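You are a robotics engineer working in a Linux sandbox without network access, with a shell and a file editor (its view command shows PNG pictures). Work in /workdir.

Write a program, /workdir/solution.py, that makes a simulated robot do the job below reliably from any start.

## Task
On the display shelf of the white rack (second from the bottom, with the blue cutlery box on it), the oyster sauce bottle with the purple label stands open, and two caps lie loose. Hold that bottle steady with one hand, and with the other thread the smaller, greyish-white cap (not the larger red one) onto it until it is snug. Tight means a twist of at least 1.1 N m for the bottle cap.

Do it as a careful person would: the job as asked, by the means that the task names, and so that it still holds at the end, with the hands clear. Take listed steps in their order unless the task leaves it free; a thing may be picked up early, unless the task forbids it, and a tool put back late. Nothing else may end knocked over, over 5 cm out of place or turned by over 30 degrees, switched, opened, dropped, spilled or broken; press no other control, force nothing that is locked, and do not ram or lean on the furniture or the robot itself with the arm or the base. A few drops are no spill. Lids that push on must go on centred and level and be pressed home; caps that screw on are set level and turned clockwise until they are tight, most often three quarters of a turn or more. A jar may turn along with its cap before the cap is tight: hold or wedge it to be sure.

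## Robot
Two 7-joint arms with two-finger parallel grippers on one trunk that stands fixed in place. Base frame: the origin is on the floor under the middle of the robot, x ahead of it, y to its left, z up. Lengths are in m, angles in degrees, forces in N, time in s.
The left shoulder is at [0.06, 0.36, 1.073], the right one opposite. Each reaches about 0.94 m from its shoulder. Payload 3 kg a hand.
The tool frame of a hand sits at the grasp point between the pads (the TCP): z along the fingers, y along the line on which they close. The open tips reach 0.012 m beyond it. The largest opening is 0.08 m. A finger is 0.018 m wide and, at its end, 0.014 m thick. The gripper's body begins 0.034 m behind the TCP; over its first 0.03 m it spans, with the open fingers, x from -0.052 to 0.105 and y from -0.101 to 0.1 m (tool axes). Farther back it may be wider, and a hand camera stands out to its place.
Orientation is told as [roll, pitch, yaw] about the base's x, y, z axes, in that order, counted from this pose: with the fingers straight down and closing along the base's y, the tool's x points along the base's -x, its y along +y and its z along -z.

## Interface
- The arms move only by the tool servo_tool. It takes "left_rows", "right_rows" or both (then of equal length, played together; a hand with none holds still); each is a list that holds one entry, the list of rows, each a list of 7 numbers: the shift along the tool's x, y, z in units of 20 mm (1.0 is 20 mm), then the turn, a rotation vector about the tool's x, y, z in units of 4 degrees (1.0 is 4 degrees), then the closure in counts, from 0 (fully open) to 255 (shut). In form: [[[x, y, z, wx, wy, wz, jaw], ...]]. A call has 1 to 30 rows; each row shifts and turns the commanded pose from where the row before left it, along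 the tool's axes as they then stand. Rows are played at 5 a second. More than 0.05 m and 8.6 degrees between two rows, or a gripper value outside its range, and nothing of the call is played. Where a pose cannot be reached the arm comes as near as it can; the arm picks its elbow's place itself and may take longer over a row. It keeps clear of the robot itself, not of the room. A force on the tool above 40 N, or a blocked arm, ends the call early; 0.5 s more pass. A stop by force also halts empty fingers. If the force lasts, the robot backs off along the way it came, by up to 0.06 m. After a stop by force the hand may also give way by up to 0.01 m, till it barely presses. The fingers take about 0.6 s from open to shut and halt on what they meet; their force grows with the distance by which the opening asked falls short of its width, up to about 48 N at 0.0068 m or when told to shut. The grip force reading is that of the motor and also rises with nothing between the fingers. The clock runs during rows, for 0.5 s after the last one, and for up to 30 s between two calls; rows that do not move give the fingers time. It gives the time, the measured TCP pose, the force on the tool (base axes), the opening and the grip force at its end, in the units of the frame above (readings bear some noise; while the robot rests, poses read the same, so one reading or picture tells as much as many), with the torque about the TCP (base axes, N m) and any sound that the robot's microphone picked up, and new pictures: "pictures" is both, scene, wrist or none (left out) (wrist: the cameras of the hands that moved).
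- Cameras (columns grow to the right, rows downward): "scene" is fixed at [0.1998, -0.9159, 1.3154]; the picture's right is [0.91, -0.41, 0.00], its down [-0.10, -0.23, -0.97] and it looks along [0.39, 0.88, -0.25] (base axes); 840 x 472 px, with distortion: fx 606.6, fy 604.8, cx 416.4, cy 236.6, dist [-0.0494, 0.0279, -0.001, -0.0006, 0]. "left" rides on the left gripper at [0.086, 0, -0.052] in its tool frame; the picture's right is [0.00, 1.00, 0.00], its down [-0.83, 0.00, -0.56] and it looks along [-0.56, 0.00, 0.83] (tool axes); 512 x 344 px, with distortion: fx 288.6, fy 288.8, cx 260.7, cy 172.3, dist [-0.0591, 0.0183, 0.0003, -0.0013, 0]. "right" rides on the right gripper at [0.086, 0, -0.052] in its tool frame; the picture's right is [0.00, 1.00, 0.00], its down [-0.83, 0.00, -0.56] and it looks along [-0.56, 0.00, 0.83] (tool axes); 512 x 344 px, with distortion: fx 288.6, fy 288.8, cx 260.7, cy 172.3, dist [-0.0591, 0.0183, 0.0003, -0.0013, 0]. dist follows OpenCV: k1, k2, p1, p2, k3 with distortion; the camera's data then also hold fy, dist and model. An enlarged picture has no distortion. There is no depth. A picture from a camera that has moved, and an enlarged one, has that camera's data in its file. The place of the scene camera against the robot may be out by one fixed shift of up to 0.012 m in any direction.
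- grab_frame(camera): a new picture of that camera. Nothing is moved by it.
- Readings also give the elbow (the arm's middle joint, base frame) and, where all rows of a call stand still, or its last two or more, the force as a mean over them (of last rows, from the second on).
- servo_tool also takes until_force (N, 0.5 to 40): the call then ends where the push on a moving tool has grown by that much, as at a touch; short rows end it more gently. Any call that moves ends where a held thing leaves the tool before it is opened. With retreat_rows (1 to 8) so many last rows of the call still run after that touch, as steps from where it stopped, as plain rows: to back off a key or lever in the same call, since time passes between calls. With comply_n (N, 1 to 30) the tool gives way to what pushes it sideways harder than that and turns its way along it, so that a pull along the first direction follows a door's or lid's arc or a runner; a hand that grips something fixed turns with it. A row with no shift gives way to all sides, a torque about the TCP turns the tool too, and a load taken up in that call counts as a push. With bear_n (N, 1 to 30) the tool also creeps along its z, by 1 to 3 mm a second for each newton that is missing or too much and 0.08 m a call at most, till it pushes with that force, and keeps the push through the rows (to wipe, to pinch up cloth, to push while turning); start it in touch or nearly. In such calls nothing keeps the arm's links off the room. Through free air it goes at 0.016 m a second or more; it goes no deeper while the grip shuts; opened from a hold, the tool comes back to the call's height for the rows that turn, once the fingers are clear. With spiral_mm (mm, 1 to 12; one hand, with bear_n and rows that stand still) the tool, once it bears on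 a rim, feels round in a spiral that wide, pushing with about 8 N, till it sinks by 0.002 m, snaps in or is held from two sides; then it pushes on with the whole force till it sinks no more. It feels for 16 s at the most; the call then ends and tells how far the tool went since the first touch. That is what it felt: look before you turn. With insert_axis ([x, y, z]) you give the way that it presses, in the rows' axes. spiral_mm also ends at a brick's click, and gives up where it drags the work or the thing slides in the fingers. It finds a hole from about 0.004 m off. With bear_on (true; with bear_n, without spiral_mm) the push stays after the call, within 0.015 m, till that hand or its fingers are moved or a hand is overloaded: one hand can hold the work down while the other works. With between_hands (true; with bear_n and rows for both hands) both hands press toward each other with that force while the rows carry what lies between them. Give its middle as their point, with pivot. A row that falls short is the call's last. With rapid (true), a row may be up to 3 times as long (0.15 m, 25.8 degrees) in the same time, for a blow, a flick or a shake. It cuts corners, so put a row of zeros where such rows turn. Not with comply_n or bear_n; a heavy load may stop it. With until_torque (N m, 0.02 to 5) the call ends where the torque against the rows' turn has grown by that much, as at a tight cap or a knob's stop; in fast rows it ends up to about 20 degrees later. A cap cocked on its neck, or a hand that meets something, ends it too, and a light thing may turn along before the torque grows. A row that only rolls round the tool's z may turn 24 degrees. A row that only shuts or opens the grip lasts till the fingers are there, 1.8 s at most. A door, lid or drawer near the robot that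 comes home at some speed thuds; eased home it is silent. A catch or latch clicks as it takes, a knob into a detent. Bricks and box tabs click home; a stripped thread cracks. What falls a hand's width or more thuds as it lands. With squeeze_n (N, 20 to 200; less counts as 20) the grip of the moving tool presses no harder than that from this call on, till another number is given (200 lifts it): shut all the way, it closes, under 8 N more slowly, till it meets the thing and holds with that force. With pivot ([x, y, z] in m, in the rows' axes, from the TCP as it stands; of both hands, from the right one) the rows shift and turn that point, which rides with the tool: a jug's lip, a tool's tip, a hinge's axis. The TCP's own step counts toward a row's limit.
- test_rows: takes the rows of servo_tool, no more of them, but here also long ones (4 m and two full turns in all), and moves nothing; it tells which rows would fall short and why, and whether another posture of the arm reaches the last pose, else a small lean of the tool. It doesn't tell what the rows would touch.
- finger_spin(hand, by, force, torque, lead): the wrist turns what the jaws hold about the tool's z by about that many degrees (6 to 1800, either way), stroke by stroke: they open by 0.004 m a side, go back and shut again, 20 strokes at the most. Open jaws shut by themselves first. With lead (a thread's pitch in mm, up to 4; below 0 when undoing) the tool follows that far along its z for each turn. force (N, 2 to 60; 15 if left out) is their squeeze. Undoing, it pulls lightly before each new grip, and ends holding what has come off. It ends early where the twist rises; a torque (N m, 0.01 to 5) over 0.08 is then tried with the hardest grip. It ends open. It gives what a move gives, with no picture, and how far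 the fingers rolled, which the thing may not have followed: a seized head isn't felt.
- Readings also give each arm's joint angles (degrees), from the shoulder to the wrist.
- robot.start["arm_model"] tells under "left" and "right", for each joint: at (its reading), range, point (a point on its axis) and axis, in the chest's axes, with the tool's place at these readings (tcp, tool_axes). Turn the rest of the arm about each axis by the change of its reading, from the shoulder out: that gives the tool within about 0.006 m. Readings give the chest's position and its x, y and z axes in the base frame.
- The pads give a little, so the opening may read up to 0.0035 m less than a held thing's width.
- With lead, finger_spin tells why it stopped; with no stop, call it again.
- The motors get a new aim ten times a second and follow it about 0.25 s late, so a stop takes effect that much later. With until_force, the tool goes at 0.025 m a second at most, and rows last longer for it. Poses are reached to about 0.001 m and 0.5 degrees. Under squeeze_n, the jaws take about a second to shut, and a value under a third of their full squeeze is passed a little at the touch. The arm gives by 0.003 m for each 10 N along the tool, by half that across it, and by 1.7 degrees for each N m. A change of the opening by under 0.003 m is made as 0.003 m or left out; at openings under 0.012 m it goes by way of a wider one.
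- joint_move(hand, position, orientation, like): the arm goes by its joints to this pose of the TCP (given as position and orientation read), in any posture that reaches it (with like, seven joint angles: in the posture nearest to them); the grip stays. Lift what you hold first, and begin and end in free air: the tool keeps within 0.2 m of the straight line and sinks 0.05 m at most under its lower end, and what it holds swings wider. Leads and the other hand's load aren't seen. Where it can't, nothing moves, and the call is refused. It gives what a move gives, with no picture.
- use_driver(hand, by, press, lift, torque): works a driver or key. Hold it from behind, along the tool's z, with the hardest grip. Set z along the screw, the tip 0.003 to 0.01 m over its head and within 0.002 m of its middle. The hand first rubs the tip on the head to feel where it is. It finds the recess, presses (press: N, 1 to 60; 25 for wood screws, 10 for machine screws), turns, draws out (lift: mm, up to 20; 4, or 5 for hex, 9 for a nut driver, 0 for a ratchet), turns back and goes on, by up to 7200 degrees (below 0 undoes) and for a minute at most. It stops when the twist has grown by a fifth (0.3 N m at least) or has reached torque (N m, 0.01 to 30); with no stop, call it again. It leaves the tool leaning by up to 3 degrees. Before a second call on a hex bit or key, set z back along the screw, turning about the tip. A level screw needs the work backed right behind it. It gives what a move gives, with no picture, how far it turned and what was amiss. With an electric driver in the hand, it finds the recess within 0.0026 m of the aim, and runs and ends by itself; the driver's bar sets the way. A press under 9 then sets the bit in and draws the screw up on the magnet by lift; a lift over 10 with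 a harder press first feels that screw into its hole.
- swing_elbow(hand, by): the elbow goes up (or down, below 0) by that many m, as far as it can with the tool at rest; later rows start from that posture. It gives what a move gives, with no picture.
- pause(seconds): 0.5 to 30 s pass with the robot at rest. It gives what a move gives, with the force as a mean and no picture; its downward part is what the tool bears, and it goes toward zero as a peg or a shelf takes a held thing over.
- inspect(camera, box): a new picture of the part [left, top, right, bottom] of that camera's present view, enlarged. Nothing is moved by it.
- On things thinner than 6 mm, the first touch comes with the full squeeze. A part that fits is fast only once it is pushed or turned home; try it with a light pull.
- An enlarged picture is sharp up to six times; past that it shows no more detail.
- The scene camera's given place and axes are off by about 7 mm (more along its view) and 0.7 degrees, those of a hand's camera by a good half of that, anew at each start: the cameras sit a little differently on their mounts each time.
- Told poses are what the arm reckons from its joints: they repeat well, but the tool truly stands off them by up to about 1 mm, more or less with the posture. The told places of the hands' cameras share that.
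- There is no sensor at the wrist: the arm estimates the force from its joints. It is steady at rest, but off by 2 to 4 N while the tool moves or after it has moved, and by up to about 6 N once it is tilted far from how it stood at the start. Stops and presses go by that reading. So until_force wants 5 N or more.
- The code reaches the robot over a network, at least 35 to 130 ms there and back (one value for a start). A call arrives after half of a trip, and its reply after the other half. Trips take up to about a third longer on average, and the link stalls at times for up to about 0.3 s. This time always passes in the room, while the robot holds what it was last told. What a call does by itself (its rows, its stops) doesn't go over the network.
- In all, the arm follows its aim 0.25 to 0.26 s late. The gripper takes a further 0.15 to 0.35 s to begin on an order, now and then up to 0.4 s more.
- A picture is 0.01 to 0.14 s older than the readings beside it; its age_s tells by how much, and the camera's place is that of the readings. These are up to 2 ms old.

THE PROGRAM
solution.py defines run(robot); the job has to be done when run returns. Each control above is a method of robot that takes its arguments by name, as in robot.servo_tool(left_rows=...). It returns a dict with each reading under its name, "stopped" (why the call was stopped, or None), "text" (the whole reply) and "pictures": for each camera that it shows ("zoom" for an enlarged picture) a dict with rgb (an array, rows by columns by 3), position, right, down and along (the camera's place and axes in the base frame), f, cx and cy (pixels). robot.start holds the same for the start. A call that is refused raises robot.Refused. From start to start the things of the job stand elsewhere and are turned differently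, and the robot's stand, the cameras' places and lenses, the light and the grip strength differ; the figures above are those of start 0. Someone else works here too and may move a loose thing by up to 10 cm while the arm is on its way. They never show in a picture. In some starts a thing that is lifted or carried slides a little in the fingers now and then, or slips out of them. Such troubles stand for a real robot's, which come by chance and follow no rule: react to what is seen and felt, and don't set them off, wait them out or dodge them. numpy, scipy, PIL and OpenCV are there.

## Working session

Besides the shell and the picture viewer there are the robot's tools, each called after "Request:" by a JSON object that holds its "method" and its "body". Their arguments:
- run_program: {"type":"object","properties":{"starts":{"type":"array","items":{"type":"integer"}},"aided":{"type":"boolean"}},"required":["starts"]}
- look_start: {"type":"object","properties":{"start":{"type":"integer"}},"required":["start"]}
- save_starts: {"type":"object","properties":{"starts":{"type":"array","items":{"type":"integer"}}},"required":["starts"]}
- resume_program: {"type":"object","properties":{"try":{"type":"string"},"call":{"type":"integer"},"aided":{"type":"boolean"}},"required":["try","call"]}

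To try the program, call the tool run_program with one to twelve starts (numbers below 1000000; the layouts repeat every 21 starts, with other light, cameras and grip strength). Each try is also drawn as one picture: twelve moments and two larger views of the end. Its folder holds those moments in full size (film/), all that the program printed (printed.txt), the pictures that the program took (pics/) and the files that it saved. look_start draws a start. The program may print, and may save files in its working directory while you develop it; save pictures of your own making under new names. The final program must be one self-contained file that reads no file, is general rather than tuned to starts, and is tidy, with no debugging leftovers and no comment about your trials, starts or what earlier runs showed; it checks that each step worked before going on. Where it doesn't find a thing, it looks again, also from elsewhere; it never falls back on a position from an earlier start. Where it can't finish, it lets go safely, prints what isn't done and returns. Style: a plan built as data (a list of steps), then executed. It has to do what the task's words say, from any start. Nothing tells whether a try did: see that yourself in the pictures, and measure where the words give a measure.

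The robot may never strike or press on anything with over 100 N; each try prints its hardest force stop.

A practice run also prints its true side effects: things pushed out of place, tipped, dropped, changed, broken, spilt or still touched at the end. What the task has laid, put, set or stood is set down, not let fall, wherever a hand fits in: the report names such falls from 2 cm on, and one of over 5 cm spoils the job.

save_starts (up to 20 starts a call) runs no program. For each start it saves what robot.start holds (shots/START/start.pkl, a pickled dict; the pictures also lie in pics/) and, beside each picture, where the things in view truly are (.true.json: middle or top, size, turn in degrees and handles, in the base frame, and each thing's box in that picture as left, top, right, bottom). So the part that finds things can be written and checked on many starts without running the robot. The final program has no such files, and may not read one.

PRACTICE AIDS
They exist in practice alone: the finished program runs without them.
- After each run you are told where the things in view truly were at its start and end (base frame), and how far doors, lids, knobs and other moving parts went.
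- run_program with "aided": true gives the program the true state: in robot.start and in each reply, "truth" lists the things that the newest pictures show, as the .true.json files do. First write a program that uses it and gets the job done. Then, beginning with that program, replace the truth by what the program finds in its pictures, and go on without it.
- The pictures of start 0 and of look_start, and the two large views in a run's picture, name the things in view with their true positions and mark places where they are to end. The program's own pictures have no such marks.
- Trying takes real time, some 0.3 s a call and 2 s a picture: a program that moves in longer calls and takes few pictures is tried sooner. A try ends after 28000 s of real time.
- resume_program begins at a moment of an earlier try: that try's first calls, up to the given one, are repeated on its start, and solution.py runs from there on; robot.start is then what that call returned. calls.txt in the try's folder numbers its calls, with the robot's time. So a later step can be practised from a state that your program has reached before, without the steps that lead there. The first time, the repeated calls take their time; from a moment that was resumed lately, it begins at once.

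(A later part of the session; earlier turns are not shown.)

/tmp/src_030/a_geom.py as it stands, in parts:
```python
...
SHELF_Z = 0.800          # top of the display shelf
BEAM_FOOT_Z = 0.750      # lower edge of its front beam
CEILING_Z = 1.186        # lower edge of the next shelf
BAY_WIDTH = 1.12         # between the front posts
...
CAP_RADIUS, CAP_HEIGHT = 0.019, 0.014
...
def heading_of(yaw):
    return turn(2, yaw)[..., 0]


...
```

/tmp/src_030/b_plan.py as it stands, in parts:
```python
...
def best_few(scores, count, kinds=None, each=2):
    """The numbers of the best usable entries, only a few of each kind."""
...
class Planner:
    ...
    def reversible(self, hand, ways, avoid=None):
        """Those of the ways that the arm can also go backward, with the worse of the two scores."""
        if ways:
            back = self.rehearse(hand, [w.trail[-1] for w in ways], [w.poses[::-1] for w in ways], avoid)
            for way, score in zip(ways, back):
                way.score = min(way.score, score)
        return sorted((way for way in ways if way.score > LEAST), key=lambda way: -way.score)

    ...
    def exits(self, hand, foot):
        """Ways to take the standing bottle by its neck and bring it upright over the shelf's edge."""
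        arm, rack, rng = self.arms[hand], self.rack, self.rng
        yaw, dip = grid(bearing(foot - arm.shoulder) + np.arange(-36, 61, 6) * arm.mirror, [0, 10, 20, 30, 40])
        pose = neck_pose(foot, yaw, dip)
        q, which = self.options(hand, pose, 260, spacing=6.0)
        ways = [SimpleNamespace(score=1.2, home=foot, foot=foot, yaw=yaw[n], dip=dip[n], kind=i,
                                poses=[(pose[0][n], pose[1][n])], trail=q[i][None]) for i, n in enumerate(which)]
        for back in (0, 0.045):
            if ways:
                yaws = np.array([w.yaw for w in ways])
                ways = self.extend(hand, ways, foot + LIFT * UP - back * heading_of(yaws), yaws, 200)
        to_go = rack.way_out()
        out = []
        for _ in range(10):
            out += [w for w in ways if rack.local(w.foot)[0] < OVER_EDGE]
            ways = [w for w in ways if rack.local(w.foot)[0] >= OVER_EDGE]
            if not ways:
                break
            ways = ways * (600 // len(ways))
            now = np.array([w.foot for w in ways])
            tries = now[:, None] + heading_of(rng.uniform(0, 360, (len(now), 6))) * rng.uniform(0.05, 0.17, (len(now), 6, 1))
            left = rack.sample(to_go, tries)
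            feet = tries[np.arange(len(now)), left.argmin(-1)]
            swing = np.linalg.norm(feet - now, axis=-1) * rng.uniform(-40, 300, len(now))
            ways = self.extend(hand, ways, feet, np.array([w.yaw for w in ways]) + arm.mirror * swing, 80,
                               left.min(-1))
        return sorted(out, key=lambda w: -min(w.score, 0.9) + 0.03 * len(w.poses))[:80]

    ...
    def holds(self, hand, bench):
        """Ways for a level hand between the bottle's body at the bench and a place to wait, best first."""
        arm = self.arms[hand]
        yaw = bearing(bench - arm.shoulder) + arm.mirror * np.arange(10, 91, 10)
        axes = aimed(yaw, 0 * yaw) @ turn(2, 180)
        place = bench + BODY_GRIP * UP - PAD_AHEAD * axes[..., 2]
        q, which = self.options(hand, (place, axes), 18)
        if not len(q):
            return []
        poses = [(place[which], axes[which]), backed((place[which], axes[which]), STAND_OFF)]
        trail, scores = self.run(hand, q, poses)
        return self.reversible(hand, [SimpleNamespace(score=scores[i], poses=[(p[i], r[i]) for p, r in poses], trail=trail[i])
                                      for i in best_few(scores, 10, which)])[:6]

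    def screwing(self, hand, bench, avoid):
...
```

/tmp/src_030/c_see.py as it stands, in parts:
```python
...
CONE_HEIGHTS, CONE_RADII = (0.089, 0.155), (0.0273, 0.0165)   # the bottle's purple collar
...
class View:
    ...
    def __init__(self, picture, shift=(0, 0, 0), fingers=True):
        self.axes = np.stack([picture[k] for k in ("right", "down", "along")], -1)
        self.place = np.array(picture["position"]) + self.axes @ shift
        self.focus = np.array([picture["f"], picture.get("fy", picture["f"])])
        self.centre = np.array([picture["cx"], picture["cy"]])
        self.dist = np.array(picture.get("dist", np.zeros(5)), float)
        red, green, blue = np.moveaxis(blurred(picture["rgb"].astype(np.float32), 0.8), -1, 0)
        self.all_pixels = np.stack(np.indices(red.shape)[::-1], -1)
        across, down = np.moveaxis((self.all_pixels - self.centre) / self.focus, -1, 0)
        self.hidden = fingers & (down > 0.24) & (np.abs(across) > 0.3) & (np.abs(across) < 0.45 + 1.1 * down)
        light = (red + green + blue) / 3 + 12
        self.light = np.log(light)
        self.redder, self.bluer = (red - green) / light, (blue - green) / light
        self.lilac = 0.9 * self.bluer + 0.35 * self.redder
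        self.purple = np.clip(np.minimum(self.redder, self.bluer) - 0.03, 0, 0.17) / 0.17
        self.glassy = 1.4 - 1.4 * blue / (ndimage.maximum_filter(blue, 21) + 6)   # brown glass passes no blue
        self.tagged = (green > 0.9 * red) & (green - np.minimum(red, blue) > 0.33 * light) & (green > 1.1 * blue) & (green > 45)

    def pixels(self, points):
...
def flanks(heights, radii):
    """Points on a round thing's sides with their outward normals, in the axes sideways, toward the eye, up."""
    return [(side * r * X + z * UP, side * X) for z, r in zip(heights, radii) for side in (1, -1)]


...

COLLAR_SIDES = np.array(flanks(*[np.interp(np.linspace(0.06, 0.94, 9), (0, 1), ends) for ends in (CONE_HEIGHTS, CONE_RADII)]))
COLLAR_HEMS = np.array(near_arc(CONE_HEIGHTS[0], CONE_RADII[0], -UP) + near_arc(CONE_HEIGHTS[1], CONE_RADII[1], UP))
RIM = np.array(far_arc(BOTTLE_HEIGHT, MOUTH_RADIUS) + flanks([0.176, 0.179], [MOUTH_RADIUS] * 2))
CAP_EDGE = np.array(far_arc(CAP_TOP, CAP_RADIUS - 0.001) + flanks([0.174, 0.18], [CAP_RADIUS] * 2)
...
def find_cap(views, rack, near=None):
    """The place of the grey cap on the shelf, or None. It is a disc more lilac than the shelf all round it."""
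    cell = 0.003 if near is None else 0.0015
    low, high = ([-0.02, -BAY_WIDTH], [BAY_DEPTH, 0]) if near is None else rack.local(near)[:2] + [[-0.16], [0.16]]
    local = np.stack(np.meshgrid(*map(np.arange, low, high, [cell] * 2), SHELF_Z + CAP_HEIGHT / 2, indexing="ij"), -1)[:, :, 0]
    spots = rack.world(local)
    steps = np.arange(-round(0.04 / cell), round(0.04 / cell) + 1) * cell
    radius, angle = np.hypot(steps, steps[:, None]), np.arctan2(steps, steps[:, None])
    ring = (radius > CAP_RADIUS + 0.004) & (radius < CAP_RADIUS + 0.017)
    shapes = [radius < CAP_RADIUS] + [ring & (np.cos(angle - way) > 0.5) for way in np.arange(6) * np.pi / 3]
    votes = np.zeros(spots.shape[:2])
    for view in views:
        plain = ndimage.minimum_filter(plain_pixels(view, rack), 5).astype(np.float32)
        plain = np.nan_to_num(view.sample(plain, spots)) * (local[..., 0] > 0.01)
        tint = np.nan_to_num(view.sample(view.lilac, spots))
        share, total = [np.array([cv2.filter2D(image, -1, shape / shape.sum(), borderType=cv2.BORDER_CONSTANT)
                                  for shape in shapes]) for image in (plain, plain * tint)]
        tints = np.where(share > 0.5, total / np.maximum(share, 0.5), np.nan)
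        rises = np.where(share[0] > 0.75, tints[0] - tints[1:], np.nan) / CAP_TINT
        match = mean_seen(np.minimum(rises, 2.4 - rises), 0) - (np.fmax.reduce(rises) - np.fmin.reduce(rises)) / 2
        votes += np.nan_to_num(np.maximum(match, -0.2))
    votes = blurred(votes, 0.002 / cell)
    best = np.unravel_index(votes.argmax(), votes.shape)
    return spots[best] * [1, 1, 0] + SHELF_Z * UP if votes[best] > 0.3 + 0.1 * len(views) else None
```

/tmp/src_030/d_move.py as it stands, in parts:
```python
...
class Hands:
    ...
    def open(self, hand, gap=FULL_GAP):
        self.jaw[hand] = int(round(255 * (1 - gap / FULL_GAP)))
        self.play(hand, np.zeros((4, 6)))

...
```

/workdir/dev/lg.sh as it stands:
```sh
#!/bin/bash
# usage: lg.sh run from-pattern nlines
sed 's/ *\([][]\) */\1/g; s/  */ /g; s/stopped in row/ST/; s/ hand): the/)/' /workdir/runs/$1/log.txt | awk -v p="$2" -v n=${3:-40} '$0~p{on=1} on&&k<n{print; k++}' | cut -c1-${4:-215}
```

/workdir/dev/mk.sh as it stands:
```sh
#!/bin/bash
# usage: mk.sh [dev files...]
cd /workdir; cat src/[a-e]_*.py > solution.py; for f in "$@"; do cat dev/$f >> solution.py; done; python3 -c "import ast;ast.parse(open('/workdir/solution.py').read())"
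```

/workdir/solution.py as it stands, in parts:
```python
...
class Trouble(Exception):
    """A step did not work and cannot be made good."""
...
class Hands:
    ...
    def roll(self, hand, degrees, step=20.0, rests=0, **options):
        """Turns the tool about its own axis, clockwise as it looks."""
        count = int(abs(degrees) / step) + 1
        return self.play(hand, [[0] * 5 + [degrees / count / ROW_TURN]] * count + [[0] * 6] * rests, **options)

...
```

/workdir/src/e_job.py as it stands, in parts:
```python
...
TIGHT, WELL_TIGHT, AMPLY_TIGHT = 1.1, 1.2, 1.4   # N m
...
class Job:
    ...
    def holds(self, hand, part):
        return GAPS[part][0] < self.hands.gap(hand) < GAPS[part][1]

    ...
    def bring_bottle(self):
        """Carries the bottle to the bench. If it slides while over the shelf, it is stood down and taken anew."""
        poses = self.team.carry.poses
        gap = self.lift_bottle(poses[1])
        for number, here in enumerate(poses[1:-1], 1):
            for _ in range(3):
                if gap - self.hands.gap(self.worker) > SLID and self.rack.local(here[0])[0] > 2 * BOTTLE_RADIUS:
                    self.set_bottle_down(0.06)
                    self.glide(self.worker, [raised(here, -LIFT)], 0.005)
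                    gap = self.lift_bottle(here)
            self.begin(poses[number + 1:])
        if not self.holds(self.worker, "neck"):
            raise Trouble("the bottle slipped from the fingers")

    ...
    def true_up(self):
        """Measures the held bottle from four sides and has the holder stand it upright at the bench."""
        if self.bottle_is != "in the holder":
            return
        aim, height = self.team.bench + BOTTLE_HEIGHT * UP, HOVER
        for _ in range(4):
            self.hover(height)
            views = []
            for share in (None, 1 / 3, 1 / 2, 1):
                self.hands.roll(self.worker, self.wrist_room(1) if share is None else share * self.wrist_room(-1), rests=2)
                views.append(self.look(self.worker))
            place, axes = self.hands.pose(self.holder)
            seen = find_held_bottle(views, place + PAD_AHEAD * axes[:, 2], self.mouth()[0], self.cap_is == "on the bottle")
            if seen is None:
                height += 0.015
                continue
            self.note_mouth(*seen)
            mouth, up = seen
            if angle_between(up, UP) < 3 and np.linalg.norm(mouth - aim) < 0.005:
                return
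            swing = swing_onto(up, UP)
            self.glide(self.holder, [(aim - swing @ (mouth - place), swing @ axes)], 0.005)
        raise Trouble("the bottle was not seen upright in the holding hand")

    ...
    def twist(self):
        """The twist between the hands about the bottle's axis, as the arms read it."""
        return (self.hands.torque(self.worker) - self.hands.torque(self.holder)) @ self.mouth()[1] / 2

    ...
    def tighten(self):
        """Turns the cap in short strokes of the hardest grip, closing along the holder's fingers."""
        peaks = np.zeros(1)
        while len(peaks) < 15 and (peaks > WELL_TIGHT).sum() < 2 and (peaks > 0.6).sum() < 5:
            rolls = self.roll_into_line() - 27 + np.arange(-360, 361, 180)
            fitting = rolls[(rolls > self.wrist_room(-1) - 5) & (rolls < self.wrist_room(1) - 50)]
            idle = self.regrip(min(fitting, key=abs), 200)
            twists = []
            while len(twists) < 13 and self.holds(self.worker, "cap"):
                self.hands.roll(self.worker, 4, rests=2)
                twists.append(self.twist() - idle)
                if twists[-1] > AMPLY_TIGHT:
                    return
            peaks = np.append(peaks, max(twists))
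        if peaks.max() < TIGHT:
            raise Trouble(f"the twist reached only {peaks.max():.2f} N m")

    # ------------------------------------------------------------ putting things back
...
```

```bash
cd /workdir; dev/lg.sh 033_start77 "== bring the bottle out" 18 175 | grep -v steer
```

```text
== bring the bottle out
 1 t217 servo r{'squeeze_n': 200}[0.8154 -0.1362 0.9724]gap 0.0322/0.0799 g45 F[-1.1 0.2 0.]Tz 0.03/-0.03 q7 -151 sc 0.79 b ([0.819, -0.137, 0.891], 176.0, 0) c ([0.739, 0.014
 2 t219 servo r[0.8154 -0.1368 0.9865]gap 0.0314/0.0799 g45 F[-1.4 -0.6 -0.6]Tz 0.28/-0.03 q7 -153 sc 0.61 b ([0.818, -0.137, 0.892], 177.0, 0) c ([0.739, 0.014, 0.831], 150.0
 3 t220 servo r{'until_force': 8}[0.8155 -0.1359 0.9852]gap 0.0314/0.0799 g45 F[-1.1 -1.1 0.1]Tz 0.33/-0.03 q7 -152 sc 0.65 b ([0.818, -0.137, 0.891], 177.0, 0) c ([0.739, 0.0
 4 t222 servo r[0.8145 -0.1361 0.9854]gap 0.0317/0.0799 g6 F[-0.7 -1.5 3.1]Tz 0.39/-0.04 q7 -152 sc 0.62 b ([0.817, -0.137, 0.891], 177.0, 0) c ([0.739, 0.014, 0.831], 150.0, 
 5 t224 servo r[0.8151 -0.1369 0.9841]gap 0.0348/0.0799 g0 F[-1.6 -1.1 0.3]Tz 0.34/-0.02 q7 -152 sc 0.66 b ([0.817, -0.136, 0.891], 177.0, 0) c ([0.739, 0.014, 0.831], 150.0, 
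 6 t226 servo r[0.8151 -0.1369 0.9841]gap 0.0398/0.0799 g0 F[-1.5 -1.4 0.4]Tz 0.33/-0.01 q7 -152 sc 0.66 b ([0.817, -0.136, 0.89], 177.0, 0) c ([0.739, 0.014, 0.831], 150.0, 9
 7 t227 servo r[0.8151 -0.1369 0.9841]gap 0.0600/0.0799 g0 F[-1.5 -1.6 0.4]Tz 0.35/-0.01 q7 -152 sc 0.66 b ([0.817, -0.136, 0.89], 177.0, 0) c ([0.739, 0.014, 0.831], 150.0, 9
 8 t228 servo r[0.8158 -0.137 0.9716]gap 0.0600/0.0799 g0 F[-1. -0.7 1.]Tz 0.27/-0.02 q7 -152 sc 0.80 b ([0.817, -0.136, 0.89], 177.0, 0) c ([0.739, 0.014, 0.831], 150.0, 90) 
 9 t231 servo r{'squeeze_n': 200}[0.8157 -0.1369 0.9717]gap 0.0322/0.0799 g45 F[-1.1 -0.6 1.2]Tz 0.29/-0.02 q7 -152 sc 0.81 b ([0.817, -0.137, 0.891], 177.0, 0) c ([0.739, 0.0
 10 t232 servo r[0.815 -0.1358 0.9872]gap 0.0312/0.0799 g45 F[-1.2 -0.5 -1.7]Tz 0.15/0.00 q7 -152 sc 0.61 b ([0.816, -0.136, 0.891], 179.0, 0) c ([0.739, 0.014, 0.831], 150.0,
 11 t233 servo r{'until_force': 8}[0.8144 -0.136 0.9868]gap 0.0312/0.0799 g45 F[-2.1 -0.5 -3.3]Tz 0.11/-0.04 q7 -151 sc 0.61 b ([0.816, -0.136, 0.891], 179.0, 0) c ([0.739, 0.
 12 t235 servo r[0.8147 -0.136 0.9869]gap 0.0312/0.0799 g45 F[-1.9 -0.4 -4.7]Tz 0.12/-0.05 q7 -151 sc 0.58 b ([0.816, -0.136, 0.891], 179.0, 0) c ([0.739, 0.014, 0.831], 150.0
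 13 t236 servo r[0.8149 -0.1362 0.9866]gap 0.0353/0.0799 g0 F[-1.7 -0.6 -0.7]Tz 0.08/-0.04 q7 -151 sc 0.62 b ([0.816, -0.136, 0.89], 179.0, 0) c ([0.739, 0.014, 0.831], 150.0,
 14 t238 servo r[0.8149 -0.1361 0.9866]gap 0.0403/0.0799 g0 F[-1.6 -0.4 -0.7]Tz 0.07/-0.04 q7 -151 sc 0.62 b ([0.816, -0.136, 0.89], 179.0, 0) c ([0.739, 0.014, 0.831], 150.0,
 15 t240 servo r[0.8149 -0.1361 0.9866]gap 0.0602/0.0799 g0 F[-1.7 -0.4 -0.9]Tz 0.07/-0.05 q7 -151 sc 0.62 b ([0.816, -0.136, 0.89], 179.0, 0) c ([0.739, 0.014, 0.831], 150.0,
 16 t241 servo r[0.8155 -0.1369 0.9719]gap 0.0602/0.0799 g0 F[-1.8 0.3 0.1]Tz 0.01/-0.07 q7 -151 sc 0.80 b ([0.816, -0.136, 0.89], 179.0, 0) c ([0.739, 0.014, 0.831], 150.0, 9
 17 t243 servo r{'squeeze_n': 200}[0.8154 -0.1369 0.9719]gap 0.0319/0.0799 g45 F[-1.9 0.6 0.3]Tz 0.02/-0.06 q7 -151 sc 0.80 b ([0.816, -0.137, 0.891], 179.0, 0) c ([0.739, 0.0
```

```bash
cd /workdir; dev/lg.sh 033_start77 " 18 t" 16 150 | grep -v steer; cat runs/033_start77/printed.txt
```

```text
 18 t244 servo r[0.815 -0.1354 0.9858]gap 0.0319/0.0799 g45 F[-1.1 -0.4 -5.2]Tz 0.18/-0.09 q7 -151 sc 0.66 b ([0.816, -0.136, 0.904], 179.0, 1) c ([0.
 19 t246 swing r{'by': -0.015569714989464245}[0.8154 -0.1361 0.9866]gap 0.0319/0.0799 g45 F[-1.9 -0.4 -3.7]Tz 0.17/-0.04 q7 -156 sc 0.60 b ([0.816, -0
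 20 t247 servo r[0.7727 -0.1227 0.9864]gap 0.0319/0.0799 g45 F[-1.2 -0.4 -4.3]Tz 0.19/0.00 q7 -156 sc 0.62 b ([0.774, -0.123, 0.905], 179.0, 0) c ([0.
 21 t249 servo r[0.8377 -0.0663 0.9858]gap 0.0319/0.0799 g44 F[-1.5 0.4 -4.2]Tz 0.06/-0.02 q7 -174 sc 0.26 b ([0.838, -0.067, 0.904], -165.0, 0) c ([0
 22 t251 servo r[0.8084 0.0629 0.9874]gap 0.0319/0.0799 g45 F[-0.3 -1.1 -4.8]Tz 0.14/0.03 q7 -144 sc 0.61 b ([0.81, 0.063, 0.906], -170.0, 0) c ([0.73
 23 t252 swing r{'by': 0.008093909274188071}[0.8087 0.0632 0.9875]gap 0.0319/0.0799 g45 F[-0.5 -0.7 -5.2]Tz 0.16/0.00 q7 -142 sc 0.61 b ([0.81, 0.064,
 24 t254 servo r[0.6836 0.1508 0.9869]gap 0.0319/0.0799 g46 F[-0.9 -0.8 -4.5]Tz 0.08/0.01 q7 -140 sc 0.53 b ([0.684, 0.151, 0.905], -165.0, 0) c ([0.5
 25 t256 servo r[0.597 0.2128 0.9871]gap 0.0319/0.0799 g45 F[-1.1 0.7 -4.3]Tz -0.05/0.02 q7 -172 sc 0.92 b ([0.597, 0.213, 0.905], -138.0, 0) c ([0.57
 26 t258 servo r[0.5049 0.2711 0.9863]gap 0.0319/0.0799 g45 F[-0.5 0.1 -3.8]Tz -0.04/0.06 q7 -178 sc 0.60 b ([0.505, 0.272, 0.905], -114.0, 0) c ([0.5
[]
```

```bash
cd /workdir; cat > dev/t34.py <<'E'
import sys,glob,re,numpy as np
out=[]
for f in sorted(glob.glob('/workdir/runs/'+sys.argv[1]+'/log.txt')):
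    m=re.search(r'== tighten the cap\n(.*?)\n==',open(f).read(),re.S)
    if not m: continue
    strokes=[]; g=0; rel=[]; idle=None; prev_gap=0
    for l in m[1].split('\n'):
        k=re.match(r' *(\d+) t\d+ (\w+) (\w)(\{.*\})? \[(.*?)\] gap ([\d.]+)/([\d.]+) g(\d+)',l)
        if k:
            prev_gap=float(k[6])
            t=re.search(r' b \(\[(.*?)\], (.*?), (.*?)\) c \(\[(.*?)\], (.*?), (.*?)\)',l)
            if t: rel.append((float(t[2])-float(t[5])+180)%360-180)
            if k[4] and '200' in k[4]: g=int(k[8])
        elif 'twist' in l and 'TROUBLE' not in l:
            v=float(l.split()[1])
            if prev_gap>.045: idle=v; strokes.append([0,0])
            elif strokes: strokes[-1]=[max(strokes[-1][0],v-idle),rel[-1] if rel else 0]
    out.append((g,f.split('/')[-2],rel[0] if rel else 0,strokes))
for g,n,r0,s in sorted(out): print(g,n[:3]+n[9:].rjust(4),'rel0 %4.0f'%r0,' '.join('%.2f@%.0f'%tuple(x) for x in s))
E
python3 dev/t34.py '0[23]*'
```

```text
36 025  55 rel0   27 1.13@46 1.37@47 1.29@47
36 030  72 rel0 -178 1.07@-161 1.27@-158 1.38@-158
36 032  98 rel0   72 1.06@85 1.28@86 1.20@85 1.16@86 1.20@86
37 025  52 rel0  -39 1.07@-25 1.16@-24 1.36@-24 1.19@-25 1.06@-25
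38 020  47 rel0  108 
38 029  65 rel0   98 1.26@113 1.11@113 1.31@113
40 020  42 rel0  -94 
40 027  58 rel0 -160 1.21@-142 1.12@-142 1.23@-142
40 027  60 rel0 -104 1.15@-87 1.18@-87 1.05@-87 1.34@-87 1.26@-87
41 025  48 rel0  -90 1.24@-77 1.14@-76 1.17@-73 1.38@-72
41 025  54 rel0  143 1.26@160 1.20@162
41 027  61 rel0  140 1.22@162 1.18@161 1.12@161 1.10@162 1.26@161
41 030  82 rel0  -82 1.10@-66 1.22@-66 1.43@-66
42 025  53 rel0  105 1.29@116 1.20@117 1.22@117
42 029  81 rel0   30 1.15@50 1.30@49 1.26@49
42 030  78 rel0    7 1.16@24 1.25@24 1.20@25
43 027  59 rel0 -133 1.22@-118 1.28@-118
43 029  59 rel0   -3 1.11@9 0.95@9 1.21@13 1.27@12
44 020  43 rel0 -168 
44 027  50 rel0 -131 0.97@-115 1.04@-116 1.15@-115 1.18@-115 1.23@-115
44 029  56 rel0  -71 1.18@-52 1.15@-53 1.09@-53 1.36@-52 0.99@-52
44 030  77 rel0   62 1.26@79 1.25@79
45 029  57 rel0  175 1.20@-164 1.16@-164 1.19@-164 1.16@-164 1.43@-164
45 032  77 rel0   64 1.27@81 1.21@81
46 020  45 rel0   87 
46 030 102 rel0   46 1.31@65 1.09@66 1.19@66 1.27@66
46 030  71 rel0  -21 1.38@-7 1.10@-8 1.17@-8 1.06@-8 1.23@-8
48 027  62 rel0  -19 1.26@-1 1.29@-1
48 032 119 rel0   43 0.97@62 1.28@67 1.41@68
49 020  44 rel0  159 
49 029  51 rel0 -168 1.05@-156 1.27@-150 1.23@-150
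50 025  49 rel0  -60 1.07@-41 1.32@-35 1.32@-36
```

```bash
cd /workdir; cat > dev/t35.py <<'E'
import sys,glob,re,numpy as np
for name in sys.argv[1:]:
    f='/workdir/runs/'+name+'/log.txt'
    m=re.search(r'== tighten the cap\n(.*?)\n==',open(f).read(),re.S)
    print(name); A=B=C=None; rows=[]
    for l in m[1].split('\n'):
        k=re.match(r' *(\d+) t\d+ (\w+) (\w)(\{.*\})? \[(.*?)\] gap ([\d.]+)/([\d.]+) g(\d+).*Tz (\S+)/(\S+) q7',l)
        if k:
            t=re.search(r' b \(\[(.*?)\], (.*?), (.*?)\) c \(\[(.*?)\], (.*?), (.*?)\)',l)
            last=(float(k[6]),float(k[9]),float(k[10]),(float(t[2]),float(t[5])) if t else (0,0),float(k[7]))
        elif 'twist' in l:
            if last[0]>.045: rows.append([last])
            else: rows[-1].append(last)
    for r in rows[:3]:
        i=r[0]; print('  w',' '.join('%5.2f'%(x[1]-i[1]) for x in r[1:])); print('  h',' '.join('%5.2f'%(i[2]-x[2]) for x in r[1:])); print('  g',' '.join('%5.1f'%(x[0]*1000) for x in r[1:]),' byaw %d..%d cyaw %d..%d'%(i[3][0],r[-1][3][0],i[3][1],r[-1][3][1]))
E
python3 dev/t35.py 032_start98 030_start72 032_start119 025_start49
```

```text
032_start98
  w  0.71  0.90  0.80  0.83  0.77  0.93  1.01  1.17  1.12  0.81  0.45  0.68  0.59
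  h  0.68  0.79  0.59  0.39  0.55  0.75  0.94  0.93  0.93  0.79  0.83  0.61  0.60
  g  37.6  37.6  37.6  37.4  37.2  37.2  37.2  37.2  37.2  37.6  37.6  37.6  37.4  byaw -76..-77 cyaw -148..-162
  w  0.86  1.08  1.17  0.86  0.51  0.81  1.26  1.35  1.13  0.83  0.90  0.87  0.76
  h  0.64  0.58  0.67  0.50  0.58  0.54  1.01  1.21  0.98  0.89  0.85  0.63  0.65
  g  37.4  37.4  37.6  37.6  37.4  37.4  37.2  37.2  37.6  37.6  37.6  37.4  37.2  byaw -76..-77 cyaw -160..-163
  w  0.83  0.93  1.12  0.83  0.74  0.38  1.02  1.17  0.92  0.72  0.74  0.65  0.78
  h  0.86  1.06  1.09  0.76  0.87  0.68  1.05  1.22  0.89  0.75  0.72  0.80  1.02
  g  37.4  37.4  37.6  37.6  37.4  37.2  37.2  37.4  37.6  37.6  37.4  37.4  37.2  byaw -76..-78 cyaw -161..-163
030_start72
  w  0.54  0.59  0.82  0.19  0.79  0.68  0.54  0.64  0.94  1.00  0.92  0.92  0.92
  h  0.35  0.82  0.83  0.35  0.61  0.82  0.70  0.74  1.01  0.82  1.08  1.20  0.92
  g  37.6  37.6  37.6  37.6  37.6  37.4  37.3  37.3  37.3  37.3  37.4  37.4  37.6  byaw 156..150 cyaw -26..-49
  w  0.80  0.84  0.85  1.17  1.28  1.14  1.08  0.70  0.73  0.78  1.08  1.20  0.47
  h  0.80  0.71  0.85  0.83  0.91  1.17  1.13  0.93  0.62  0.94  1.14  1.34  0.70
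  g  37.6  37.3  37.1  37.1  37.1  37.4  37.6  37.6  37.4  37.1  36.9  36.9  36.7  byaw 151..150 cyaw -48..-52
  w  0.98  1.10  0.94  1.11  1.37  1.17  1.25  0.77  0.87  1.06  0.55  0.48  0.56
  h  1.10  1.12  0.90  1.16  1.39  1.08  1.05  0.52  0.76  1.03  0.52  0.91  0.67
  g  37.6  37.4  37.3  36.9  36.9  37.3  37.3  36.7  36.4  36.4  34.7  34.0  33.3  byaw 150..152 cyaw -51..-50
032_start119
  w  0.45  0.55  0.61  0.69  0.83  0.90  0.92  0.86  0.64  0.63  0.65  0.89  0.33
  h  0.51  0.56  0.50  0.60  0.92  0.96  1.01  0.81  0.67  0.60  0.66  0.83  0.33
  g  37.2  37.2  37.2  37.2  37.2  37.2  37.4  37.5  37.4  37.2  37.1  37.1  37.1  byaw -84..-95 cyaw -128..-157
  w  0.76  0.97  0.96  0.84  0.61  0.76  1.17  1.14  1.20  0.95  0.88  0.82  0.74
  h  0.79  1.15  1.06  0.99  0.70  1.03  1.38  1.21  1.24  0.99  1.00  0.92  0.77
  g  37.2  37.4  37.5  37.5  37.2  37.1  37.0  37.0  37.2  37.5  37.5  37.4  37.2  byaw -94..-97 cyaw -156..-164
  w  0.92  1.03  0.94  0.96  0.68  0.56  0.65  1.15  1.32
  h  1.02  1.20  0.92  1.01  1.11  1.11  0.97  1.41  1.50
  g  37.1  37.2  37.4  37.5  37.5  37.2  37.1  37.1  37.2  byaw -96..-98 cyaw -163..-166
025_start49
  w  0.36  0.55  0.65  0.69  0.55  0.76  0.76  0.71  0.57  0.87  0.67  1.08  1.10
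  h  0.27  0.39  0.50  0.66  0.43  0.66  0.60  0.55  0.46  0.73  0.68  1.07  1.01
  g  37.6  37.6  37.6  37.6  37.6  37.6  37.6  37.4  37.2  37.1  37.1  37.1  37.2  byaw -92..-102 cyaw -31..-61
  w  0.85  0.71  0.70  1.03  1.28  1.31  0.79  1.04  1.05  1.03  0.82  0.85  0.71
  h  0.92  0.77  0.79  1.06  1.25  1.33  0.86  1.33  1.31  1.19  0.87  1.08  0.82
  g  37.6  37.4  37.2  37.1  37.1  37.1  37.1  37.1  37.1  37.2  37.6  37.6  37.2  byaw -100..-113 cyaw -58..-78
  w  0.89  0.81  1.10  1.24  1.01  0.80  0.67  0.78  1.10  1.12  0.98  0.87  1.04
  h  1.03  0.95  1.19  1.42  1.02  0.97  0.75  0.92  1.17  1.24  1.09  1.03  1.22
  g  37.6  37.2  37.2  37.2  37.6  37.6  37.4  37.2  37.2  37.4  37.6  37.6  37.6  byaw -112..-114 cyaw -76..-78
```

```bash
cd /workdir; python3 - <<'E'
p='src/e_job.py'; s=open(p).read()
def rep(old,new):
    global s
    assert s.count(old)==1,old; s=s.replace(old,new)
rep('''            for _ in range(3):
                if gap - self''','''            for _ in range(4):
                if gap - self''')
rep('''        while len(peaks) < 15 and (peaks > WELL_TIGHT).sum() < 2 and (peaks > 0.6).sum() < 5:''','''        while len(peaks) < 15 and peaks.max() < AMPLY_TIGHT and (peaks > WELL_TIGHT).sum() < 2 and (peaks > 0.6).sum() < 6:''')
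rep('''            twists = []
            while len(twists) < 13 and self.holds(self.worker, "cap"):
                self.hands.roll(self.worker, 4, rests=2)
                twists.append(self.twist() - idle)
                if twists[-1] > AMPLY_TIGHT:
                    return
            peaks = np.append(peaks, max(twists))
        if peaks.max() < TIGHT:
            raise Trouble(f"the twist reached only {peaks.max():.2f} N m")
''','''            twists = [0.0]
            while len(twists) < 14 and twists[-1] < AMPLY_TIGHT and self.holds(self.worker, "cap"):
                self.hands.roll(self.worker, 4, rests=2)
                twists.append(self.twist() - idle)
            peaks = np.append(peaks, max(twists))
        if peaks.max() < TIGHT:
            raise Trouble(f"the twist reached only {peaks.max():.2f} N m")
        print(f"The cap took a twist of {peaks.max():.2f} N m.")
''')
open(p,'w').write(s)
E
dev/mk.sh; python3 - <<'E'
import ast,re,collections
src=open('/workdir/solution.py').read(); t=ast.parse(src)
words=collections.Counter(re.findall(r'[A-Za-z_]\w*',src))
defs=[]
for n in ast.walk(t):
    if isinstance(n,(ast.FunctionDef,ast.ClassDef)): defs.append(n.name)
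    if isinstance(n,ast.Name) and isinstance(n.ctx,ast.Store): defs.append(n.id)
    if isinstance(n,ast.Attribute) and isinstance(n.ctx,ast.Store): defs.append(n.attr)
print([d for d in set(defs) if words[d]<2])
for f in ast.walk(t):
    if isinstance(f,ast.FunctionDef):
        st={n.id for n in ast.walk(f) if isinstance(n,ast.Name) and isinstance(n.ctx,ast.Store)}|{a.arg for a in f.args.args}
        ld={n.id for n in ast.walk(f) if isinstance(n,ast.Name) and isinstance(n.ctx,ast.Load)}
        u=st-ld-{'_','self'}
        if u: print(f.name,u)
print([ (i+1,len(l)) for i,l in enumerate(src.split('\n')) if len(l)>124])
E
```

```text
['BEAM_FOOT_Z']
[(496, 125), (552, 126), (781, 128), (899, 126), (1047, 127)]
```

```bash
cd /workdir; for n in 496 552 781 899 1047; do sed -n ${n}p solution.py; done; python3 - <<'E'
def edit(p,pairs):
    s=open(p).read()
    for old,new in pairs:
        assert s.count(old)==1,old; s=s.replace(old,new)
    open(p,'w').write(s)
edit('src/a_geom.py',[('BEAM_FOOT_Z = 0.750      # lower edge of its front beam\n','')])
edit('src/b_plan.py',[('''            tries = now[:, None] + heading_of(rng.uniform(0, 360, (len(now), 6))) * rng.uniform(0.05, 0.17, (len(now), 6, 1))
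''','''            legs = heading_of(rng.uniform(0, 360, (len(now), 6))) * rng.uniform(0.05, 0.17, (len(now), 6, 1))
            tries = now[:, None] + legs
'''),('''        return self.reversible(hand, [SimpleNamespace(score=scores[i], poses=[(p[i], r[i]) for p, r in poses], trail=trail[i])
                                      for i in best_few(scores, 10, which)])[:6]
''','''        ways = [SimpleNamespace(score=scores[i], poses=[(p[i], r[i]) for p, r in poses], trail=trail[i])
                for i in best_few(scores, 10, which)]
        return self.reversible(hand, ways)[:6]
''')])
edit('src/c_see.py',[('''        self.tagged = (green > 0.9 * red) & (green - np.minimum(red, blue) > 0.33 * light) & (green > 1.1 * blue) & (green > 45)
''','''        self.tagged = ((green > 0.9 * red) & (green > 1.1 * blue) & (green > 45)
                       & (green - np.minimum(red, blue) > 0.33 * light))
'''),('''COLLAR_SIDES = np.array(flanks(*[np.interp(np.linspace(0.06, 0.94, 9), (0, 1), ends) for ends in (CONE_HEIGHTS, CONE_RADII)]))
''','''COLLAR_SIDES = np.array(flanks(*[np.interp(np.linspace(0.06, 0.94, 9), (0, 1), ends)
                                 for ends in (CONE_HEIGHTS, CONE_RADII)]))
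'''),('''    local = np.stack(np.meshgrid(*map(np.arange, low, high, [cell] * 2), SHELF_Z + CAP_HEIGHT / 2, indexing="ij"), -1)[:, :, 0]
''','''    u, v = np.meshgrid(*map(np.arange, low, high, [cell] * 2), indexing="ij")
    local = np.stack([u, v, SHELF_Z + CAP_HEIGHT / 2 + 0 * u], -1)
''')])
E
dev/mk.sh; cp -r src /tmp/src_034
```

```text
            tries = now[:, None] + heading_of(rng.uniform(0, 360, (len(now), 6))) * rng.uniform(0.05, 0.17, (len(now), 6, 1))
        return self.reversible(hand, [SimpleNamespace(score=scores[i], poses=[(p[i], r[i]) for p, r in poses], trail=trail[i])
        self.tagged = (green > 0.9 * red) & (green - np.minimum(red, blue) > 0.33 * light) & (green > 1.1 * blue) & (green > 45)
COLLAR_SIDES = np.array(flanks(*[np.interp(np.linspace(0.06, 0.94, 9), (0, 1), ends) for ends in (CONE_HEIGHTS, CONE_RADII)]))
    local = np.stack(np.meshgrid(*map(np.arange, low, high, [cell] * 2), SHELF_Z + CAP_HEIGHT / 2, indexing="ij"), -1)[:, :, 0]
```

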